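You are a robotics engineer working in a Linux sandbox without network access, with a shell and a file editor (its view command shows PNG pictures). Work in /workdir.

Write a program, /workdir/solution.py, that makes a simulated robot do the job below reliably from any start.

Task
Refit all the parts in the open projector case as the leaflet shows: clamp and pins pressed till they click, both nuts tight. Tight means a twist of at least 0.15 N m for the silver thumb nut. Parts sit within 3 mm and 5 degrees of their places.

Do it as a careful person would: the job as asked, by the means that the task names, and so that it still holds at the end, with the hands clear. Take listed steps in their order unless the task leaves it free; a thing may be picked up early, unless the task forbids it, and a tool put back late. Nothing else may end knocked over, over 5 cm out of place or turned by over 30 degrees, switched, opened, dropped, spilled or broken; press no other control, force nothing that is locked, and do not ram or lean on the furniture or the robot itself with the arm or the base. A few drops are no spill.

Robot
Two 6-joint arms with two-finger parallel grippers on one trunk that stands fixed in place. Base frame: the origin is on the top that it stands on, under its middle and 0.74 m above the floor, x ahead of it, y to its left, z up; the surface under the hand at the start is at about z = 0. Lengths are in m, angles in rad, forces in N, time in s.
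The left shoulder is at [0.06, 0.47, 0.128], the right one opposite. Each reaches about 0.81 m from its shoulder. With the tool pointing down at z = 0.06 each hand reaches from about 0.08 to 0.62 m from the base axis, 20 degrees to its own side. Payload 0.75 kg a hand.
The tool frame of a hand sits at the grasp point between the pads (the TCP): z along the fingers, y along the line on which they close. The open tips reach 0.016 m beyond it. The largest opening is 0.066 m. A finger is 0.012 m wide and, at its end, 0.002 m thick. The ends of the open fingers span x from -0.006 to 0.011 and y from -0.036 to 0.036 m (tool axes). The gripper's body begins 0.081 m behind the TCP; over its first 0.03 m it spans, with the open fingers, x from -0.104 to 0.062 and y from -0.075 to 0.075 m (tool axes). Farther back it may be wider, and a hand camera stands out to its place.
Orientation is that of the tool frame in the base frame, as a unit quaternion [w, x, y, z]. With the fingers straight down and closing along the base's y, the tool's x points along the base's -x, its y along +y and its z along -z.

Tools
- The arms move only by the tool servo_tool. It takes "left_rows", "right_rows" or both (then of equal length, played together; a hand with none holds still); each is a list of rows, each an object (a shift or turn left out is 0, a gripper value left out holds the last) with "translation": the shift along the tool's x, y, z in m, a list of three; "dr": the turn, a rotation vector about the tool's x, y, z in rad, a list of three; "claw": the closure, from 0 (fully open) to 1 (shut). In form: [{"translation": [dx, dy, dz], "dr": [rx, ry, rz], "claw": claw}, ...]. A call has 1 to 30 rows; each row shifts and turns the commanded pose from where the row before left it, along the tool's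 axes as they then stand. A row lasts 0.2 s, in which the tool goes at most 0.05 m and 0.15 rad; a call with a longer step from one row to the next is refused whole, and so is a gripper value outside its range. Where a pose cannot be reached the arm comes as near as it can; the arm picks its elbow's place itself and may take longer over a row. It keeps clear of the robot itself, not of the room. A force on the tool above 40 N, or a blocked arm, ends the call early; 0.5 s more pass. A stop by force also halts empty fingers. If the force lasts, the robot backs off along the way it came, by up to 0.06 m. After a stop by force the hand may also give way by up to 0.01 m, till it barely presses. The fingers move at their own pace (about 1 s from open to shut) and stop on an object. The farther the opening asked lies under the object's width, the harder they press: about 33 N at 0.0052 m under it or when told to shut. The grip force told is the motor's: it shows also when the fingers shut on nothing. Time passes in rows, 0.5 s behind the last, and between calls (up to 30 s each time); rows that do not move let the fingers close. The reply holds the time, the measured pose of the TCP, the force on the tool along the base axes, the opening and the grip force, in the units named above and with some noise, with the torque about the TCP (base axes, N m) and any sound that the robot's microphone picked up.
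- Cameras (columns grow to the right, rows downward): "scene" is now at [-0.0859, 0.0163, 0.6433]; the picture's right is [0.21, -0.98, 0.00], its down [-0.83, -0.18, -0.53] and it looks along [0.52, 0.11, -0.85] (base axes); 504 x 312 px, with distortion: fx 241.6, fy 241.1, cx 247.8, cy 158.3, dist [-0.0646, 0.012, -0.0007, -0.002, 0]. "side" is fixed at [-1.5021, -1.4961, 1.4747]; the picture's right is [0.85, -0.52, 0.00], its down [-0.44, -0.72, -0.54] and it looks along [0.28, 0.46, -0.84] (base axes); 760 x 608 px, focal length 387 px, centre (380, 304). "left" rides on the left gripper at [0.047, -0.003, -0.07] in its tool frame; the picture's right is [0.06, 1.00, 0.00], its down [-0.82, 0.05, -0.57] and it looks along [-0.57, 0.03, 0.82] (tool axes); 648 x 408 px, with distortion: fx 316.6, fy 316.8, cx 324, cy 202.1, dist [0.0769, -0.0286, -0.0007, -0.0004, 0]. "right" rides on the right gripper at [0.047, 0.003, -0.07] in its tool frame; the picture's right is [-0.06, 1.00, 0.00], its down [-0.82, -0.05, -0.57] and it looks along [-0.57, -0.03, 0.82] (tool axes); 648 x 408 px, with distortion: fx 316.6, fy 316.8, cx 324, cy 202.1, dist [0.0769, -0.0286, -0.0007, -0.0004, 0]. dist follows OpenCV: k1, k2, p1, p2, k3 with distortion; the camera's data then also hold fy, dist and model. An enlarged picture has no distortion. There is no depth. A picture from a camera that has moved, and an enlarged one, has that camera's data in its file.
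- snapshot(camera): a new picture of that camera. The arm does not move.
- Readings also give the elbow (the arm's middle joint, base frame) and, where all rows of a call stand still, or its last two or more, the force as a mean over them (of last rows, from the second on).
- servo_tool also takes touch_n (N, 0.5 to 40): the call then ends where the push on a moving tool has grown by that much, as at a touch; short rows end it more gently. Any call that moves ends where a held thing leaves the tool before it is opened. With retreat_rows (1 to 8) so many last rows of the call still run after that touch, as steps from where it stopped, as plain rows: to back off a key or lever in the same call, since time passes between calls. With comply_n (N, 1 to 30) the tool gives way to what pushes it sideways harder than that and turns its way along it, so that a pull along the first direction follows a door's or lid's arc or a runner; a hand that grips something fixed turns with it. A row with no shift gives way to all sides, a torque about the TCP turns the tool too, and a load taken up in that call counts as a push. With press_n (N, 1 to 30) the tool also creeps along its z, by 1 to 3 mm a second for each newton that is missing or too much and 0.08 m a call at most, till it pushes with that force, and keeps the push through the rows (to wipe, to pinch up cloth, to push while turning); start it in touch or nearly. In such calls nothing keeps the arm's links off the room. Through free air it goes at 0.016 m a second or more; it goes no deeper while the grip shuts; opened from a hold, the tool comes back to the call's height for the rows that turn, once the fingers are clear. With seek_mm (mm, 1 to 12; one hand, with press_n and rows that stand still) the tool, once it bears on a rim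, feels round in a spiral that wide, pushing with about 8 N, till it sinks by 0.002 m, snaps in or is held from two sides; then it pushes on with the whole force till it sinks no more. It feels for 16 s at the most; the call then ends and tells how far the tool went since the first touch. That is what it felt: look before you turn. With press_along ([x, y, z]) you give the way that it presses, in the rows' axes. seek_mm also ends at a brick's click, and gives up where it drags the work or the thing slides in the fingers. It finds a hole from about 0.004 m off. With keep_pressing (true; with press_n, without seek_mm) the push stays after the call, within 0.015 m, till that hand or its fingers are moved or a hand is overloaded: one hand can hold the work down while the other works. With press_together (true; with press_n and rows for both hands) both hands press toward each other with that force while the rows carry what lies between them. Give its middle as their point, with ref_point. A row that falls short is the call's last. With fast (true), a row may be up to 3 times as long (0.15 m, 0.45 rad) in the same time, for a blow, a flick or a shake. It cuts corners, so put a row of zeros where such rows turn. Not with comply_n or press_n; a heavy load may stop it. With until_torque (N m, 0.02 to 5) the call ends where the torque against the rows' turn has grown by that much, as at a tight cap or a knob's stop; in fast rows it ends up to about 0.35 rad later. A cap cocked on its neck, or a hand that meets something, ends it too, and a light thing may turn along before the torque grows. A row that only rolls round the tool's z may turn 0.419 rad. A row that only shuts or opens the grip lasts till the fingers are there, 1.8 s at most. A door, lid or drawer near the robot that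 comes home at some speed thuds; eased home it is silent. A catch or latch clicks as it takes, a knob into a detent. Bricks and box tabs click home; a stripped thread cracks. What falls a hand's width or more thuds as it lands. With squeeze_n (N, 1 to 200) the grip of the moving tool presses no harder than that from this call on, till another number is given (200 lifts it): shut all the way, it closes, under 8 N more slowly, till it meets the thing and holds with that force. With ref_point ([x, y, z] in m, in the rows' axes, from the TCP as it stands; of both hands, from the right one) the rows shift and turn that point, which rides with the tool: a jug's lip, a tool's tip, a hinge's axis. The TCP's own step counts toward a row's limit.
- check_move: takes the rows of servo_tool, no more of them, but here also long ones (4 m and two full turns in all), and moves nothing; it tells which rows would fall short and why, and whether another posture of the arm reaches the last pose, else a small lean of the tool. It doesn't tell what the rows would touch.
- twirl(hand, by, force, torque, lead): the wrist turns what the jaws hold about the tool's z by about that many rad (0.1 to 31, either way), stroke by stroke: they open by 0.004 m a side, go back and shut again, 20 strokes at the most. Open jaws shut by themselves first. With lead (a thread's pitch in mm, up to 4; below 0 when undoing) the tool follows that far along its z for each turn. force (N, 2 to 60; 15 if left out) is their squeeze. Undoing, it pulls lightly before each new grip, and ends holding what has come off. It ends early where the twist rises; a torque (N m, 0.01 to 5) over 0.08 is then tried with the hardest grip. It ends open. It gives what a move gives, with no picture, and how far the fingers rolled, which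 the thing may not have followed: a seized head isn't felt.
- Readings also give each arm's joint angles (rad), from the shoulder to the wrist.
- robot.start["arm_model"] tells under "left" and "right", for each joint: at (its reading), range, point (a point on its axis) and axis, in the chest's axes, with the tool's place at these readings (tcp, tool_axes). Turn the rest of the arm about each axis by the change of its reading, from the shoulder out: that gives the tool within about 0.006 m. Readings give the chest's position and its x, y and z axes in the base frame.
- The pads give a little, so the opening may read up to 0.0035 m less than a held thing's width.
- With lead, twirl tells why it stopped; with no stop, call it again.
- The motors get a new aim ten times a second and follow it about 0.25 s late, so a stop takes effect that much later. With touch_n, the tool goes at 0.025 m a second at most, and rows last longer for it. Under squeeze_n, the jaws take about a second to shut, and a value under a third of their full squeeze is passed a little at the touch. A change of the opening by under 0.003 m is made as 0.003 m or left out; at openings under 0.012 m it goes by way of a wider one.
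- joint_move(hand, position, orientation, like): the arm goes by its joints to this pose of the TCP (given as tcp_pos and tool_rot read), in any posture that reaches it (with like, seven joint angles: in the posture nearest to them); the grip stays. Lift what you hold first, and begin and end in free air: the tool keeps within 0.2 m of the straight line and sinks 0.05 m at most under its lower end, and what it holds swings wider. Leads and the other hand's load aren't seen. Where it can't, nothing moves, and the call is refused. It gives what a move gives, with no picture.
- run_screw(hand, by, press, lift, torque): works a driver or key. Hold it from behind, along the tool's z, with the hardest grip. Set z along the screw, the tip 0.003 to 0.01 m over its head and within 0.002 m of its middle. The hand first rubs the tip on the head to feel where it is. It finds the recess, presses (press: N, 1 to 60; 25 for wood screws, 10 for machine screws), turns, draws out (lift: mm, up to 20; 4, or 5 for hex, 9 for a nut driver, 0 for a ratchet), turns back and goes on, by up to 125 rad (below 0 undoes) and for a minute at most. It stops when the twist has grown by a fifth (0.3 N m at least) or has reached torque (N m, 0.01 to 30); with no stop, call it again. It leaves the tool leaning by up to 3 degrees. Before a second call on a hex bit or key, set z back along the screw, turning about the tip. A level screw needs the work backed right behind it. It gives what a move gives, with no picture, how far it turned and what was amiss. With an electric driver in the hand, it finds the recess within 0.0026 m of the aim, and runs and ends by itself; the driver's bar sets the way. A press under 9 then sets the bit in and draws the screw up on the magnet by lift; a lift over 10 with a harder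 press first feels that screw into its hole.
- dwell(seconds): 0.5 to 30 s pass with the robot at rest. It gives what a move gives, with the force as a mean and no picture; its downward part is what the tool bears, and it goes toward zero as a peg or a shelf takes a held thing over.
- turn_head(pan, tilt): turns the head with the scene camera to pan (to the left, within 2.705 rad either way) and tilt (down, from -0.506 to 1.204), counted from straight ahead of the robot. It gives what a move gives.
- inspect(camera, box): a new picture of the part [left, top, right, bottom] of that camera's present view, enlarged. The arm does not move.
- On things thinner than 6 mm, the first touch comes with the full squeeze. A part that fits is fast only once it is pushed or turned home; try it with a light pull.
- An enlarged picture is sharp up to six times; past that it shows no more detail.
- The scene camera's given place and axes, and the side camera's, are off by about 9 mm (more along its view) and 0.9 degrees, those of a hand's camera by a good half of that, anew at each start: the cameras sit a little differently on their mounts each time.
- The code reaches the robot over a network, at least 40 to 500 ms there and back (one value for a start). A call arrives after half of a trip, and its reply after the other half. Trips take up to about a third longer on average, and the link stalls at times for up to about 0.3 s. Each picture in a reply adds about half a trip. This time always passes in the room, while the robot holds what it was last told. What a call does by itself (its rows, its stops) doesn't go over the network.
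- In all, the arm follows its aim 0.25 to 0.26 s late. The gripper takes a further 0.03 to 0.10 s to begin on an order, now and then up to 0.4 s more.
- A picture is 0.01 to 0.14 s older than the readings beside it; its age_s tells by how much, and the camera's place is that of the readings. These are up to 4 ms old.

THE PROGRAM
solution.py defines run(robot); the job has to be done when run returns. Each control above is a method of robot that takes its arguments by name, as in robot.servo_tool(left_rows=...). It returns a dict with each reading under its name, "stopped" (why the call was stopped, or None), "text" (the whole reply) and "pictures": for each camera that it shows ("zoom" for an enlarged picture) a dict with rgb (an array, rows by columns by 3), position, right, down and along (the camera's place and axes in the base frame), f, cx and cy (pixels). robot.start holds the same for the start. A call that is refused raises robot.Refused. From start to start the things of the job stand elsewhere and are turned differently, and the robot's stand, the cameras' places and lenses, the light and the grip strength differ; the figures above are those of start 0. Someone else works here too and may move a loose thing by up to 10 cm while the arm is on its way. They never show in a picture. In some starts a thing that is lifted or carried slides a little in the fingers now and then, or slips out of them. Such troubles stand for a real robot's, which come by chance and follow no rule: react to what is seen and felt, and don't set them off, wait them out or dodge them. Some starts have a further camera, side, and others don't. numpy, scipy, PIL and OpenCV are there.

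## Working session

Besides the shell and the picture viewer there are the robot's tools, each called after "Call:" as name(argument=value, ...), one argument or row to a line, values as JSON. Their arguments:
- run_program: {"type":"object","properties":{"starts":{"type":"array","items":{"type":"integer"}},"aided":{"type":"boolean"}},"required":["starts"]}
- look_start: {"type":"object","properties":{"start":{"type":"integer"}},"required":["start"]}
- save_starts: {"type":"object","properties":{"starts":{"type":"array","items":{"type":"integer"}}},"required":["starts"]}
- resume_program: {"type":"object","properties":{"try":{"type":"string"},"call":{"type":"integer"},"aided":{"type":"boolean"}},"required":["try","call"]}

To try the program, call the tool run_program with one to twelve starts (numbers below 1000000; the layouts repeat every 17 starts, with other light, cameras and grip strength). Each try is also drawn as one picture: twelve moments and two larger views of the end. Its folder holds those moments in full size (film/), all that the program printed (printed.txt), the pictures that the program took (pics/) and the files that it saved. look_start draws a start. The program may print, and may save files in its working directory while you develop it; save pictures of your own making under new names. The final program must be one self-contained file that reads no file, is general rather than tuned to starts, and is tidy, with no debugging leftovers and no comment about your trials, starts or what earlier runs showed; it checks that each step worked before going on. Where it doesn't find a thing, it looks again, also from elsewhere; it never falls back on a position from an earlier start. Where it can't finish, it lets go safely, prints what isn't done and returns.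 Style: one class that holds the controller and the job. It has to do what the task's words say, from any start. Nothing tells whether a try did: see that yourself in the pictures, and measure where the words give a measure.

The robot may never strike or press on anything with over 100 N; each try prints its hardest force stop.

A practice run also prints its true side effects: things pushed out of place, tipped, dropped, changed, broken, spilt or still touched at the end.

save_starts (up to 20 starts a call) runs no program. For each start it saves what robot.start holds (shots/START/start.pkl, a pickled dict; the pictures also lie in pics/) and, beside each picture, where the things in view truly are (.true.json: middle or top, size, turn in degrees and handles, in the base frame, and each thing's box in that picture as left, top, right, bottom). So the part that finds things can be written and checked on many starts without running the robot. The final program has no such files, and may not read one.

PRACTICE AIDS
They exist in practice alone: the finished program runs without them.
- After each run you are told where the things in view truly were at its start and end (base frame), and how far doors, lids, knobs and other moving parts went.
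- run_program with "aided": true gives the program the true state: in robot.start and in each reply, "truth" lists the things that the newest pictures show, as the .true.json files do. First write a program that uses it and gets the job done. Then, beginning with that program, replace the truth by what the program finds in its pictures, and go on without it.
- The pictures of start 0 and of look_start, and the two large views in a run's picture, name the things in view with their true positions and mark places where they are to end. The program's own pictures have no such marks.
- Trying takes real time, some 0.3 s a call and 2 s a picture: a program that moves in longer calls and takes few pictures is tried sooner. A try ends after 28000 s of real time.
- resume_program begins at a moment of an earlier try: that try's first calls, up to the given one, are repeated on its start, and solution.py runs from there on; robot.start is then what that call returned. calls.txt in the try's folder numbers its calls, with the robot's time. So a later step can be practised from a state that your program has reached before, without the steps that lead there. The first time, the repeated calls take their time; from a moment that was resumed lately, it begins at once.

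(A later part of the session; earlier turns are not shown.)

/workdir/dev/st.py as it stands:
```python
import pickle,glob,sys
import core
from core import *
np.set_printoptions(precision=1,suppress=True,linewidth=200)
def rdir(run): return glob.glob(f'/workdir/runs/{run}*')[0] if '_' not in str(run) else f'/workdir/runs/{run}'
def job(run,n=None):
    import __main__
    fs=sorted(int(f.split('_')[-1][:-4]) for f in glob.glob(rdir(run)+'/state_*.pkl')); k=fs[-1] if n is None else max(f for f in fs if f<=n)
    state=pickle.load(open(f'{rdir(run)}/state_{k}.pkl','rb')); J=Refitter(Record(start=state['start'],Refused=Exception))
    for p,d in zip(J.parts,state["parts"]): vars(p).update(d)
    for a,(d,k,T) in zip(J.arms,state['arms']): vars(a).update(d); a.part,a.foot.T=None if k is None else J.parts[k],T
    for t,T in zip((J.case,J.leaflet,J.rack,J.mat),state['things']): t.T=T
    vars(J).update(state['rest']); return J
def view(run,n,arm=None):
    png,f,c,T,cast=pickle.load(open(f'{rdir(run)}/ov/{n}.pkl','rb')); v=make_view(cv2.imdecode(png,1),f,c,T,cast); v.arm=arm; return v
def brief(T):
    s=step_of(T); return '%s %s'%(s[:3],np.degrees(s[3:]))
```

Call:
run_program(
  starts=[3012,3013,3014,3015,3016,3019],
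  aided=false,
)

```text
start 3012: the program ran to its end; ended at 2156 s after 1640 calls; force stops 0; side effects: none; picture: runs/044_start3012/film.png
truly, at the start (base frame, m): open projector case middle [0.26, 0.134, 0.038], turned -177.0 degrees; blue fresnel lens middle [0.228, 0.421, 0.034], turned -94.0 degrees; red heat glass middle [0.234, 0.509, 0.034], turned -94.0 degrees; green picture panel middle [0.225, 0.377, 0.034], turned -94.0 degrees; yellow fresnel lens middle [0.231, 0.465, 0.034], turned -94.0 degrees; orange folding mirror middle [0.314, 0.416, 0.034], turned -94.0 degrees; white air filter middle [0.32, 0.504, 0.033], turned -94.0 degrees; cooling fan middle [0.52, 0.307, 0.025], turned -54.0 degrees; brown power board middle [0.333, 0.282, 0.01], turned -179.0 degrees; finned lamp block middle [0.508, 0.164, 0.025], turned 44.0 degrees; light funnel middle [0.483, 0.452, 0.024], turned -109.0 degrees; lens barrel middle [0.282, -0.37, 0.024], turned -25.0 degrees; optics cover middle [0.444, -0.231, 0.01], turned 170.0 degrees; green main board middle [0.611, -0.21, 0.009], turned -67.0 degrees; round speaker middle [0.472, -0.074, 0.012], turned -171.0 degrees; round speaker middle [0.392, -0.358, 0.012], turned 9.0 degrees
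truly, at the end (base frame, m): open projector case middle [0.259, 0.133, 0.038], turned -178.0 degrees; blue fresnel lens middle [0.306, 0.079, 0.034], turned -178.0 degrees; red heat glass middle [0.281, 0.079, 0.034], turned 2.0 degrees; green picture panel middle [0.258, 0.078, 0.034], turned -178.0 degrees; yellow fresnel lens middle [0.234, 0.076, 0.034], turned -178.0 degrees; orange folding mirror middle [0.16, 0.074, 0.034], turned -133.0 degrees; white air filter middle [0.403, 0.156, 0.033], turned -178.0 degrees; cooling fan middle [0.37, 0.155, 0.033], turned -178.0 degrees; brown power board middle [0.26, 0.226, 0.034], turned 92.0 degrees; finned lamp block middle [0.394, 0.082, 0.033], turned -178.0 degrees; light funnel middle [0.348, 0.081, 0.032], turned -178.0 degrees; lens barrel middle [0.156, 0.201, 0.035], turned -177.0 degrees; optics cover middle [0.271, 0.079, 0.07], turned 2.0 degrees; green main board middle [0.263, 0.179, 0.037], turned 2.0 degrees; round speaker middle [0.334, 0.221, 0.02], turned 173.0 degrees; round speaker middle [0.387, 0.223, 0.02], turned -49.0 degrees
All parts are fitted. The clamp and the pins have clicked; the nuts bore 0.27 and 0.26 N m.

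start 3013: the program ran to its end; ended at 2370 s after 1475 calls; force stops 0; side effects: none; picture: runs/044_start3013/film.png
truly, at the start (base frame, m): open projector case middle [0.374, 0.17, 0.038], turned -95.0 degrees; blue fresnel lens middle [0.244, 0.46, 0.034], turned -83.0 degrees; red heat glass middle [0.233, 0.548, 0.034], turned -83.0 degrees; green picture panel middle [0.249, 0.417, 0.034], turned -83.0 degrees; yellow fresnel lens middle [0.239, 0.504, 0.034], turned -83.0 degrees; orange folding mirror middle [0.329, 0.471, 0.034], turned -83.0 degrees; white air filter middle [0.319, 0.558, 0.033], turned -83.0 degrees; cooling fan middle [0.125, 0.11, 0.025], turned 7.0 degrees; brown power board middle [0.05, 0.316, 0.01], turned 97.0 degrees; finned lamp block middle [0.598, 0.489, 0.025], turned -12.0 degrees; light funnel middle [0.447, 0.416, 0.024], turned 176.0 degrees; lens barrel middle [0.277, -0.068, 0.035], turned -90.0 degrees; optics cover middle [0.564, -0.157, 0.01], turned 72.0 degrees; green main board middle [0.426, -0.204, 0.009], turned 130.0 degrees; round speaker middle [0.081, -0.209, 0.012], turned -135.0 degrees; round speaker middle [0.696, -0.143, 0.012], turned 127.0 degrees
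truly, at the end (base frame, m): open projector case middle [0.374, 0.169, 0.038], turned -94.0 degrees; blue fresnel lens middle [0.432, 0.21, 0.034], turned -94.0 degrees; red heat glass middle [0.431, 0.185, 0.034], turned 86.0 degrees; green picture panel middle [0.429, 0.162, 0.034], turned -94.0 degrees; yellow fresnel lens middle [0.427, 0.138, 0.034], turned -94.0 degrees; orange folding mirror middle [0.421, 0.065, 0.034], turned -49.0 degrees; white air filter middle [0.368, 0.315, 0.033], turned -94.0 degrees; cooling fan middle [0.365, 0.282, 0.033], turned 86.0 degrees; brown power board middle [0.281, 0.181, 0.034], turned 176.0 degrees; finned lamp block middle [0.44, 0.297, 0.033], turned -94.0 degrees; light funnel middle [0.436, 0.251, 0.032], turned -95.0 degrees; lens barrel middle [0.295, 0.074, 0.035], turned -94.0 degrees; optics cover middle [0.43, 0.173, 0.07], turned 86.0 degrees; green main board middle [0.329, 0.177, 0.037], turned -95.0 degrees; round speaker middle [0.3, 0.306, 0.02], turned 73.0 degrees; round speaker middle [0.296, 0.253, 0.02], turned -167.0 degrees
Trouble: the left arm was stopped: stopped in row 5 (left hand): the held thing left the tool; the commanded pose is now the measured one.
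Trouble: the first speaker is not where it was.
All parts are fitted. The clamp and the pins have clicked; the nuts bore 0.26 and 0.26 N m.

start 3014: the program ran to its end; ended at 1812 s after 1294 calls; force stops 0; side effects: none; picture: runs/044_start3014/film.png
truly, at the start (base frame, m): open projector case middle [0.261, 0.17, 0.038], turned 26.0 degrees; blue fresnel lens middle [0.216, 0.463, 0.034], turned -75.0 degrees; red heat glass middle [0.194, 0.548, 0.034], turned -76.0 degrees; green picture panel middle [0.227, 0.42, 0.034], turned -75.0 degrees; yellow fresnel lens middle [0.205, 0.505, 0.034], turned -75.0 degrees; orange folding mirror middle [0.299, 0.484, 0.034], turned -75.0 degrees; white air filter middle [0.277, 0.57, 0.033], turned -75.0 degrees; cooling fan middle [0.497, 0.262, 0.025], turned -14.0 degrees; brown power board middle [0.493, 0.516, 0.01], turned -2.0 degrees; finned lamp block middle [0.4, 0.471, 0.025], turned 12.0 degrees; light funnel middle [0.415, 0.569, 0.024], turned 77.0 degrees; lens barrel middle [0.278, -0.068, 0.035], turned -90.0 degrees; optics cover middle [0.601, -0.137, 0.01], turned -111.0 degrees; green main board middle [0.235, -0.328, 0.009], turned -125.0 degrees; round speaker middle [0.46, -0.247, 0.012], turned 22.0 degrees; round speaker middle [0.598, -0.265, 0.012], turned -61.0 degrees
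truly, at the end (base frame, m): open projector case middle [0.26, 0.17, 0.038], turned 27.0 degrees; blue fresnel lens middle [0.195, 0.199, 0.034], turned -153.0 degrees; red heat glass middle [0.217, 0.21, 0.034], turned -153.0 degrees; green picture panel middle [0.238, 0.221, 0.034], turned -153.0 degrees; yellow fresnel lens middle [0.26, 0.232, 0.034], turned -153.0 degrees; orange folding mirror middle [0.325, 0.264, 0.034], turned 72.0 degrees; white air filter middle [0.138, 0.089, 0.033], turned 26.0 degrees; cooling fan middle [0.168, 0.104, 0.033], turned 27.0 degrees; brown power board middle [0.298, 0.085, 0.034], turned -63.0 degrees; finned lamp block middle [0.116, 0.16, 0.033], turned 26.0 degrees; light funnel middle [0.158, 0.18, 0.032], turned 27.0 degrees; lens barrel middle [0.382, 0.151, 0.035], turned 27.0 degrees; optics cover middle [0.227, 0.215, 0.07], turned 26.0 degrees; green main board middle [0.276, 0.128, 0.037], turned 27.0 degrees; round speaker middle [0.228, 0.059, 0.02], turned 60.0 degrees; round speaker middle [0.18, 0.036, 0.02], turned 84.0 degrees
Trouble: the left arm was stopped: stopped in row 6 (left hand): the held thing left the tool; the commanded pose is now the measured one.
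All parts are fitted. The clamp and the pins have clicked; the nuts bore 0.25 and 0.27 N m.

start 3015: the program ran to its end; ended at 1665 s after 1297 calls; force stops 0; side effects: none; picture: runs/044_start3015/film.png
truly, at the start (base frame, m): open projector case middle [0.35, 0.17, 0.038], turned -90.0 degrees; blue fresnel lens middle [0.245, 0.473, 0.034], turned -98.0 degrees; red heat glass middle [0.257, 0.56, 0.034], turned -98.0 degrees; green picture panel middle [0.239, 0.43, 0.034], turned -98.0 degrees; yellow fresnel lens middle [0.251, 0.517, 0.034], turned -98.0 degrees; orange folding mirror middle [0.33, 0.462, 0.034], turned -98.0 degrees; white air filter middle [0.342, 0.549, 0.033], turned -98.0 degrees; cooling fan middle [0.496, 0.585, 0.025], turned -48.0 degrees; brown power board middle [0.504, 0.486, 0.01], turned 84.0 degrees; finned lamp block middle [0.438, 0.418, 0.025], turned -106.0 degrees; light funnel middle [0.109, 0.324, 0.024], turned 82.0 degrees; lens barrel middle [0.294, -0.057, 0.035], turned 36.0 degrees; optics cover middle [0.451, -0.064, 0.01], turned 93.0 degrees; green main board middle [0.436, -0.343, 0.009], turned -179.0 degrees; round speaker middle [0.519, 0.146, 0.012], turned -115.0 degrees; round speaker middle [0.628, -0.232, 0.012], turned -17.0 degrees
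truly, at the end (base frame, m): open projector case middle [0.35, 0.17, 0.038], turned -90.0 degrees; blue fresnel lens middle [0.405, 0.215, 0.034], turned -90.0 degrees; red heat glass middle [0.405, 0.191, 0.034], turned 90.0 degrees; green picture panel middle [0.405, 0.167, 0.034], turned -90.0 degrees; yellow fresnel lens middle [0.405, 0.143, 0.034], turned -90.0 degrees; orange folding mirror middle [0.405, 0.07, 0.034], turned -45.0 degrees; white air filter middle [0.332, 0.315, 0.033], turned -90.0 degrees; cooling fan middle [0.331, 0.282, 0.033], turned 90.0 degrees; brown power board middle [0.256, 0.175, 0.034], turned -180.0 degrees; finned lamp block middle [0.405, 0.303, 0.033], turned -90.0 degrees; light funnel middle [0.405, 0.257, 0.032], turned -89.0 degrees; lens barrel middle [0.279, 0.07, 0.035], turned -90.0 degrees; optics cover middle [0.406, 0.178, 0.07], turned 90.0 degrees; green main board middle [0.304, 0.175, 0.037], turned 90.0 degrees; round speaker middle [0.265, 0.248, 0.02], turned -115.0 degrees; round speaker middle [0.265, 0.301, 0.02], turned 10.0 degrees
All parts are fitted. The clamp and the pins have clicked; the nuts bore 0.25 and 0.26 N m.

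start 3016: the program ran to its end; ended at 675 s after 437 calls; force stops 0; side effects: none; picture: runs/044_start3016/film.png
truly, at the start (base frame, m): open projector case middle [0.368, 0.262, 0.038], turned -88.0 degrees; blue fresnel lens middle [0.247, 0.514, 0.034], turned -89.0 degrees; red heat glass middle [0.245, 0.602, 0.034], turned -89.0 degrees; green picture panel middle [0.247, 0.47, 0.034], turned -89.0 degrees; yellow fresnel lens middle [0.246, 0.558, 0.034], turned -89.0 degrees; orange folding mirror middle [0.333, 0.515, 0.034], turned -89.0 degrees; white air filter middle [0.331, 0.603, 0.033], turned -89.0 degrees; cooling fan middle [0.599, 0.578, 0.025], turned -178.0 degrees; brown power board middle [0.467, 0.586, 0.01], turned 14.0 degrees; finned lamp block middle [0.145, 0.627, 0.025], turned 11.0 degrees; light funnel middle [0.603, 0.665, 0.024], turned 149.0 degrees; lens barrel middle [0.266, 0.015, 0.035], turned -162.0 degrees; optics cover middle [0.432, -0.018, 0.01], turned -91.0 degrees; green main board middle [0.647, 0.012, 0.009], turned 57.0 degrees; round speaker middle [0.608, -0.113, 0.012], turned -159.0 degrees; round speaker middle [0.463, -0.135, 0.012], turned -14.0 degrees
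truly, at the end (base frame, m): open projector case middle [0.368, 0.262, 0.038], turned -88.0 degrees; blue fresnel lens middle [0.247, 0.514, 0.034], turned -89.0 degrees; red heat glass middle [0.245, 0.602, 0.034], turned -89.0 degrees; green picture panel middle [0.247, 0.47, 0.034], turned -89.0 degrees; yellow fresnel lens middle [0.246, 0.558, 0.034], turned -89.0 degrees; orange folding mirror middle [0.333, 0.515, 0.034], turned -89.0 degrees; white air filter middle [0.331, 0.603, 0.033], turned -89.0 degrees; cooling fan middle [0.599, 0.578, 0.025], turned -178.0 degrees; brown power board middle [0.467, 0.586, 0.01], turned 14.0 degrees; finned lamp block middle [0.145, 0.627, 0.025], turned 11.0 degrees; light funnel middle [0.603, 0.665, 0.024], turned 149.0 degrees; lens barrel middle [0.266, 0.015, 0.035], turned -162.0 degrees; optics cover middle [0.432, -0.018, 0.01], turned -91.0 degrees; green main board middle [0.647, 0.012, 0.009], turned 57.0 degrees; round speaker middle [0.608, -0.113, 0.012], turned -159.0 degrees; round speaker middle [0.463, -0.135, 0.012], turned -14.0 degrees
Trouble: the funnel has moved.
Trouble: the funnel is not where it was.
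Trouble: the funnel is not where it was.
Trouble: the funnel has moved.
Trouble: the funnel is not where it was.
Trouble: the funnel has moved.
Trouble: the funnel is not where it was.
Trouble: the funnel is not where it was.
Trouble: the funnel is not where it was.
Trouble: the funnel has moved.
Trouble: the funnel is not where it was.
Trouble: the fingers did not get the funnel.
Not fitted: funnel, lamp block, blue lens, red glass, green panel, yellow lens, lens barrel, mirror, clamp, fan, filter, power board, first speaker, second speaker, main board, first pin, second pin, cover, first nut, second nut.

start 3019: the program ran to its end; ended at 1964 s after 1425 calls; force stops 0; side effects: none; picture: runs/044_start3019/film.png
truly, at the start (base frame, m): open projector case middle [0.324, 0.23, 0.038], turned -92.0 degrees; blue fresnel lens middle [0.249, 0.514, 0.034], turned -93.0 degrees; red heat glass middle [0.253, 0.601, 0.034], turned -93.0 degrees; green picture panel middle [0.247, 0.47, 0.034], turned -93.0 degrees; yellow fresnel lens middle [0.251, 0.557, 0.034], turned -93.0 degrees; orange folding mirror middle [0.334, 0.51, 0.034], turned -93.0 degrees; white air filter middle [0.339, 0.597, 0.033], turned -93.0 degrees; cooling fan middle [0.492, 0.281, 0.025], turned 48.0 degrees; brown power board middle [0.113, 0.339, 0.01], turned 27.0 degrees; finned lamp block middle [0.542, 0.569, 0.025], turned -43.0 degrees; light funnel middle [0.534, 0.482, 0.024], turned 112.0 degrees; lens barrel middle [0.273, -0.02, 0.032], turned 154.0 degrees; optics cover middle [0.461, -0.125, 0.01], turned 19.0 degrees; green main board middle [0.382, -0.262, 0.009], turned 86.0 degrees; round speaker middle [0.529, 0.013, 0.012], turned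 177.0 degrees; round speaker middle [0.505, -0.31, 0.012], turned -38.0 degrees
truly, at the end (base frame, m): open projector case middle [0.324, 0.231, 0.038], turned -92.0 degrees; blue fresnel lens middle [0.381, 0.273, 0.034], turned -92.0 degrees; red heat glass middle [0.38, 0.25, 0.034], turned -92.0 degrees; green picture panel middle [0.379, 0.225, 0.034], turned -92.0 degrees; yellow fresnel lens middle [0.378, 0.201, 0.034], turned -92.0 degrees; orange folding mirror middle [0.375, 0.129, 0.034], turned -47.0 degrees; white air filter middle [0.312, 0.376, 0.033], turned -92.0 degrees; cooling fan middle [0.311, 0.343, 0.033], turned 88.0 degrees; brown power board middle [0.231, 0.24, 0.034], turned 178.0 degrees; finned lamp block middle [0.385, 0.362, 0.033], turned -92.0 degrees; light funnel middle [0.382, 0.316, 0.032], turned -93.0 degrees; lens barrel middle [0.248, 0.134, 0.035], turned -92.0 degrees; optics cover middle [0.379, 0.238, 0.07], turned 88.0 degrees; green main board middle [0.279, 0.238, 0.037], turned -92.0 degrees; round speaker middle [0.242, 0.312, 0.02], turned -49.0 degrees; round speaker middle [0.245, 0.365, 0.02], turned -10.0 degrees
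Trouble: the power board is not where it was.
All parts are fitted. The clamp and the pins have clicked; the nuts bore 0.25 and 0.25 N m.
```

```bash
cd /workdir; cmp solution.py dev/final_c.py && echo same; ls runs | tail -14; cat dev/ends.py; ls dev/ends; cat dev/last.py; cat dev/replay.py
```

```text
same
041_start2016
042_start3002
042_start3007
042_start3008
042_start3009
042_start3010
042_start3011
044_start3012
044_start3013
044_start3014
044_start3015
044_start3016
044_start3019
fake
import sys,numpy as np
from scipy.optimize import least_squares
import core
P={p.name:p for p in core.catalogue()}
names=dict(blue='blue lens',red='red glass',green='green panel',yellow='yellow lens',mirror='mirror',filter='filter',fan='fan',power='power board',lamp='lamp block',funnel='funnel',barrel='lens barrel',cover='cover',main='main board',clamp='clamp')
H=dict(blue=34,red=34,green=34,yellow=34,mirror=34,power=34,filter=33,fan=33,lamp=33,funnel=32,barrel=35,main=37,sp=20,cover=70,clamp=39)
for l in open(sys.argv[1]):
    n,rest=l.split(' ',1); it=[x.split() for x in rest.split(';')]; cx,cy,ca=map(float,it[0][1:])
    def errs(v):
        C=core.shift(v[0],v[1],0)@core.turn('z',v[2]); out=[]
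        for w in it[1:]:
            x,y,z,a=map(float,w[1:]); ps=[P['first speaker'],P['second speaker']] if w[0]=='sp' else [P[names[w[0]]]]
            e=min((np.array([x,y])*1000-core.apply(C@p.place,p.kind.model.middle)[:2] for p in ps),key=np.linalg.norm)
            yaw=np.degrees(np.arctan2(ps[0].place[1,0],ps[0].place[0,0]))+v[2]+180*(w[0]=='power')
            per=360 if w[0] in('mirror','power','lamp','funnel','barrel') else 180
            out.append((w[0],e,z*1000-H[w[0]],0 if w[0]=='sp' else (a-yaw+per/2)%per-per/2))
        return out
    r=least_squares(lambda v:np.concatenate([o[1] for o in errs(v)]),[cx*1000,cy*1000,ca],bounds=([cx*1000-.5,cy*1000-.5,ca-.5],[cx*1000+.5,cy*1000+.5,ca+.5]))
    o=errs(r.x); w=max(o,key=lambda o:np.linalg.norm(o[1]))
    print(n,len(o),'listed; worst xy %.1f mm (%s), z %.0f mm, turn %.1f deg'%(np.linalg.norm(w[1]),w[0],max(abs(x[2]) for x in o),max(abs(x[3]) for x in o)))
035.txt
036.txt
# the last close views of the case in a run
import sys,glob,json,cv2,numpy as np
out=[]
for d in sorted(glob.glob(f'/workdir/runs/{sys.argv[1]}*')):
    fs=sorted(glob.glob(d+'/pics/*_zoom.png'),key=lambda f:int(f.split('/')[-1].split('_')[0]))
    sc=[f for f in fs if json.load(open(f[:-3]+'json'))['position'][2]>0.55]
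    row=[]
    for f in (sc[-1],sc[-2] if len(sys.argv)<3 else sc[-int(sys.argv[2])],fs[-1]):
        im=cv2.imread(f); im=(255*(im/255.)**0.65).astype(np.uint8); s=min(600/im.shape[1],380/im.shape[0]); im=cv2.resize(im,None,fx=s,fy=s,interpolation=cv2.INTER_AREA)
        t=np.zeros((380,600,3),np.uint8); t[:im.shape[0],:im.shape[1]]=im; cv2.putText(t,d[-9:]+' '+f.split('/')[-1][:-9],(4,20),0,.7,(0,255,255),2); row.append(t)
    out.append(np.hstack(row))
cv2.imwrite('/workdir/v/a.png',np.vstack(out))
# replays the first survey of a run from its pictures
from st import *
import json,time
def pic(d,n):
    p=json.load(open(f'{d}/pics/{n:03d}_zoom.json')); p['rgb']=cv2.imread(f'{d}/pics/{n:03d}_zoom.png')[:,:,::-1].copy(); return p
def numbers(d): return sorted(int(f.split('/')[-1].split('_')[0]) for f in glob.glob(d+'/pics/*_zoom.png'))
def wholes(d):
    ns=numbers(d); S=set(ns); return [n for n in ns if n-1 not in S and all(n+k in S for k in range(17))]
def replay(run,start):
    d=rdir(run); st=pickle.load(open(f'/workdir/shots/{start}/start.pkl','rb'))
    J=Refitter(Record(start=st,Refused=Exception))
    for arm in J.arms: arm.q=J.home(arm) if hasattr(J,'home') else arm.q
    return J,d
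def whole(J,d,n):
    ps=[pic(d,k) for k in [k for k in numbers(d) if k>=n][:17]]
    v=make_view(*mosaic(ps[0],ps[1:]),camera_of(ps[0]) if J.scene is None else J.scene); J.casts['scene']=v.cast; return v
def show(J,v,name='a',box=None,extra=()):
    im=(255*(v.rgb/255.)**.7).astype(np.uint8)
    for m,T,c in [(p.kind.model,p.T,(0,255,0)) for p in J.parts if p.T is not None]+[(t.model,t.T,(255,0,255)) for t in J.fixtures]+list(extra):
        for u in outline(v,m,T,None,4).uv: x,y=np.round(u).astype(int); im[y:y+2,x:x+2]=c
    if box: im=cv2.resize(im[box[1]:box[3],box[0]:box[2]],None,fx=2,fy=2)
    cv2.imwrite(f'/workdir/v/{name}.png',im[:,:,::-1])
```

View /workdir/runs/044_start3016/film.png

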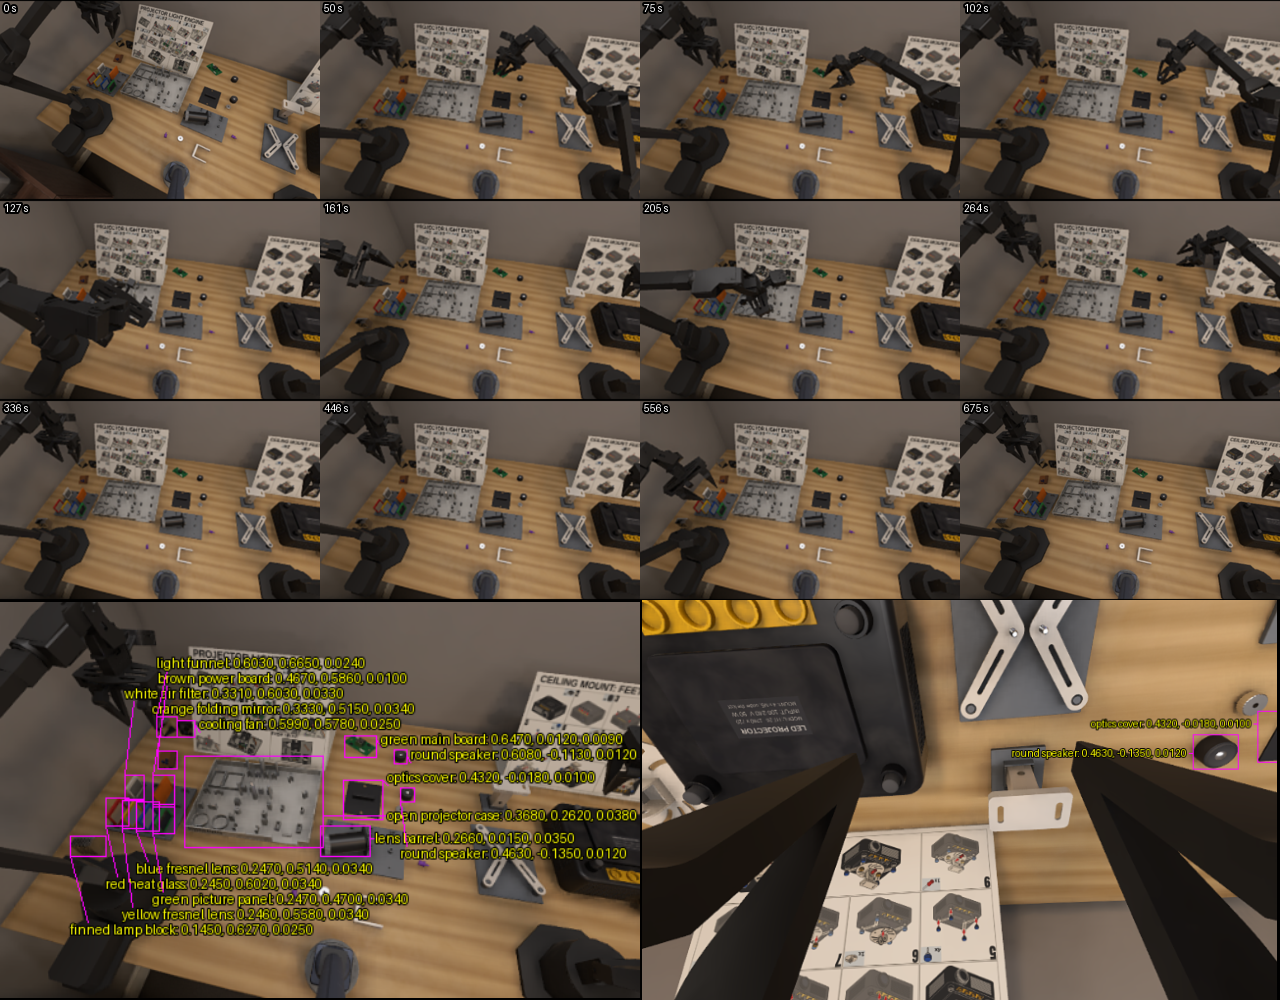

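```bash
cd /workdir/dev; export OMP_NUM_THREADS=1 OPENBLAS_NUM_THREADS=1
cat > ends/044.txt <<'E'
3012 case 0.259 0.133 -178; blue 0.306 0.079 0.034 -178; red 0.281 0.079 0.034 2; green 0.258 0.078 0.034 -178; yellow 0.234 0.076 0.034 -178; mirror 0.16 0.074 0.034 -133; filter 0.403 0.156 0.033 -178; fan 0.37 0.155 0.033 -178; power 0.26 0.226 0.034 92; lamp 0.394 0.082 0.033 -178; funnel 0.348 0.081 0.032 -178; barrel 0.156 0.201 0.035 -177; cover 0.271 0.079 0.07 2; main 0.263 0.179 0.037 2; sp 0.334 0.221 0.02 0; sp 0.387 0.223 0.02 0
3013 case 0.374 0.169 -94; blue 0.432 0.21 0.034 -94; red 0.431 0.185 0.034 86; green 0.429 0.162 0.034 -94; yellow 0.427 0.138 0.034 -94; mirror 0.421 0.065 0.034 -49; filter 0.368 0.315 0.033 -94; fan 0.365 0.282 0.033 86; power 0.281 0.181 0.034 176; lamp 0.44 0.297 0.033 -94; funnel 0.436 0.251 0.032 -95; barrel 0.295 0.074 0.035 -94; cover 0.43 0.173 0.07 86; main 0.329 0.177 0.037 -95; sp 0.3 0.306 0.02 0; sp 0.296 0.253 0.02 0
3014 case 0.26 0.17 27; blue 0.195 0.199 0.034 -153; red 0.217 0.21 0.034 -153; green 0.238 0.221 0.034 -153; yellow 0.26 0.232 0.034 -153; mirror 0.325 0.264 0.034 72; filter 0.138 0.089 0.033 26; fan 0.168 0.104 0.033 27; power 0.298 0.085 0.034 -63; lamp 0.116 0.16 0.033 26; funnel 0.158 0.18 0.032 27; barrel 0.382 0.151 0.035 27; cover 0.227 0.215 0.07 26; main 0.276 0.128 0.037 27; sp 0.228 0.059 0.02 0; sp 0.18 0.036 0.02 0
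3015 case 0.35 0.17 -90; blue 0.405 0.215 0.034 -90; red 0.405 0.191 0.034 90; green 0.405 0.167 0.034 -90; yellow 0.405 0.143 0.034 -90; mirror 0.405 0.07 0.034 -45; filter 0.332 0.315 0.033 -90; fan 0.331 0.282 0.033 90; power 0.256 0.175 0.034 -180; lamp 0.405 0.303 0.033 -90; funnel 0.405 0.257 0.032 -89; barrel 0.279 0.07 0.035 -90; cover 0.406 0.178 0.07 90; main 0.304 0.175 0.037 90; sp 0.265 0.248 0.02 0; sp 0.265 0.301 0.02 0
3019 case 0.324 0.231 -92; blue 0.381 0.273 0.034 -92; red 0.38 0.25 0.034 -92; green 0.379 0.225 0.034 -92; yellow 0.378 0.201 0.034 -92; mirror 0.375 0.129 0.034 -47; filter 0.312 0.376 0.033 -92; fan 0.311 0.343 0.033 88; power 0.231 0.24 0.034 178; lamp 0.385 0.362 0.033 -92; funnel 0.382 0.316 0.032 -93; barrel 0.248 0.134 0.035 -92; cover 0.379 0.238 0.07 88; main 0.279 0.238 0.037 -92; sp 0.242 0.312 0.02 0; sp 0.245 0.365 0.02 0
E
python ends.py ends/044.txt
timeout 60 python last.py 044 3; cp ../v/a.png ../v/e44.png
timeout 60 python last.py 042 3; cp ../v/a.png ../v/e42.png
for d in ../runs/042_* ../runs/044_*; do echo $d; cut -c1-150 $d/printed.txt | sort | uniq -c | tail -8; done; ls ../runs/044_start3012
```

```text
3012 15 listed; worst xy 1.4 mm (cover), z 0 mm, turn 0.9 deg
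3013 15 listed; worst xy 1.0 mm (blue), z 0 mm, turn 0.5 deg
3014 15 listed; worst xy 1.1 mm (power), z 0 mm, turn 0.6 deg
3015 15 listed; worst xy 1.4 mm (cover), z 0 mm, turn 1.0 deg
3019 15 listed; worst xy 0.9 mm (funnel), z 0 mm, turn 0.6 deg
../runs/042_start3002
      1 Not fitted: lamp block, blue lens, red glass, green panel, yellow lens, lens barrel, mirror, clamp, fan, filter, power board, first speaker, second sp
      1 Trouble: the fingers did not get the lamp block.
      5 Trouble: the lamp block is not where it was.
      1 Trouble: the left arm was stopped: stopped in row 7 (left hand): the held thing left the tool; the commanded pose is now the measured one.
      5 Trouble: there is no way to bring the lamp block to its place.
../runs/042_start3007
      1 All parts are fitted. The clamp and the pins have clicked; the nuts bore 0.26 and 0.26 N m.
      1 Trouble: the power board is not where it was.
../runs/042_start3008
      1 All parts are fitted. The clamp and the pins have clicked; the nuts bore 0.26 and 0.26 N m.
../runs/042_start3009
      1 All parts are fitted. The clamp and the pins have clicked; the nuts bore 0.26 and 0.26 N m.
      1 Trouble: the first speaker is not where it was.
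      1 Trouble: the lamp block does not go in.
      1 Trouble: the lamp block is not where it was.
      1 Trouble: the left arm was stopped: stopped in row 30 (left hand): the held thing left the tool; the commanded pose is now the measured one.
../runs/042_start3010
      1 All parts are fitted. The clamp and the pins have clicked; the nuts bore 0.25 and 0.26 N m.
      1 Trouble: the left arm was stopped: stopped in row 14 (left hand): the held thing left the tool; the commanded pose is now the measured one.
../runs/042_start3011
      1 All parts are fitted. The clamp and the pins have clicked; the nuts bore 0.26 and 0.27 N m.
      2 Trouble: the right arm cannot go on in a line.
../runs/044_start3012
      1 All parts are fitted. The clamp and the pins have clicked; the nuts bore 0.27 and 0.26 N m.
../runs/044_start3013
      1 All parts are fitted. The clamp and the pins have clicked; the nuts bore 0.26 and 0.26 N m.
      1 Trouble: the first speaker is not where it was.
      1 Trouble: the left arm was stopped: stopped in row 5 (left hand): the held thing left the tool; the commanded pose is now the measured one.
../runs/044_start3014
      1 All parts are fitted. The clamp and the pins have clicked; the nuts bore 0.25 and 0.27 N m.
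      1 Trouble: the left arm was stopped: stopped in row 6 (left hand): the held thing left the tool; the commanded pose is now the measured one.
../runs/044_start3015
      1 All parts are fitted. The clamp and the pins have clicked; the nuts bore 0.25 and 0.26 N m.
../runs/044_start3016
      1 Not fitted: funnel, lamp block, blue lens, red glass, green panel, yellow lens, lens barrel, mirror, clamp, fan, filter, power board, first speaker, s
      1 Trouble: the fingers did not get the funnel.
      4 Trouble: the funnel has moved.
      7 Trouble: the funnel is not where it was.
../runs/044_start3019
      1 All parts are fitted. The clamp and the pins have clicked; the nuts bore 0.25 and 0.25 N m.
      1 Trouble: the power board is not where it was.
calls.txt
film
film.png
pics
printed.txt
solution.py
```

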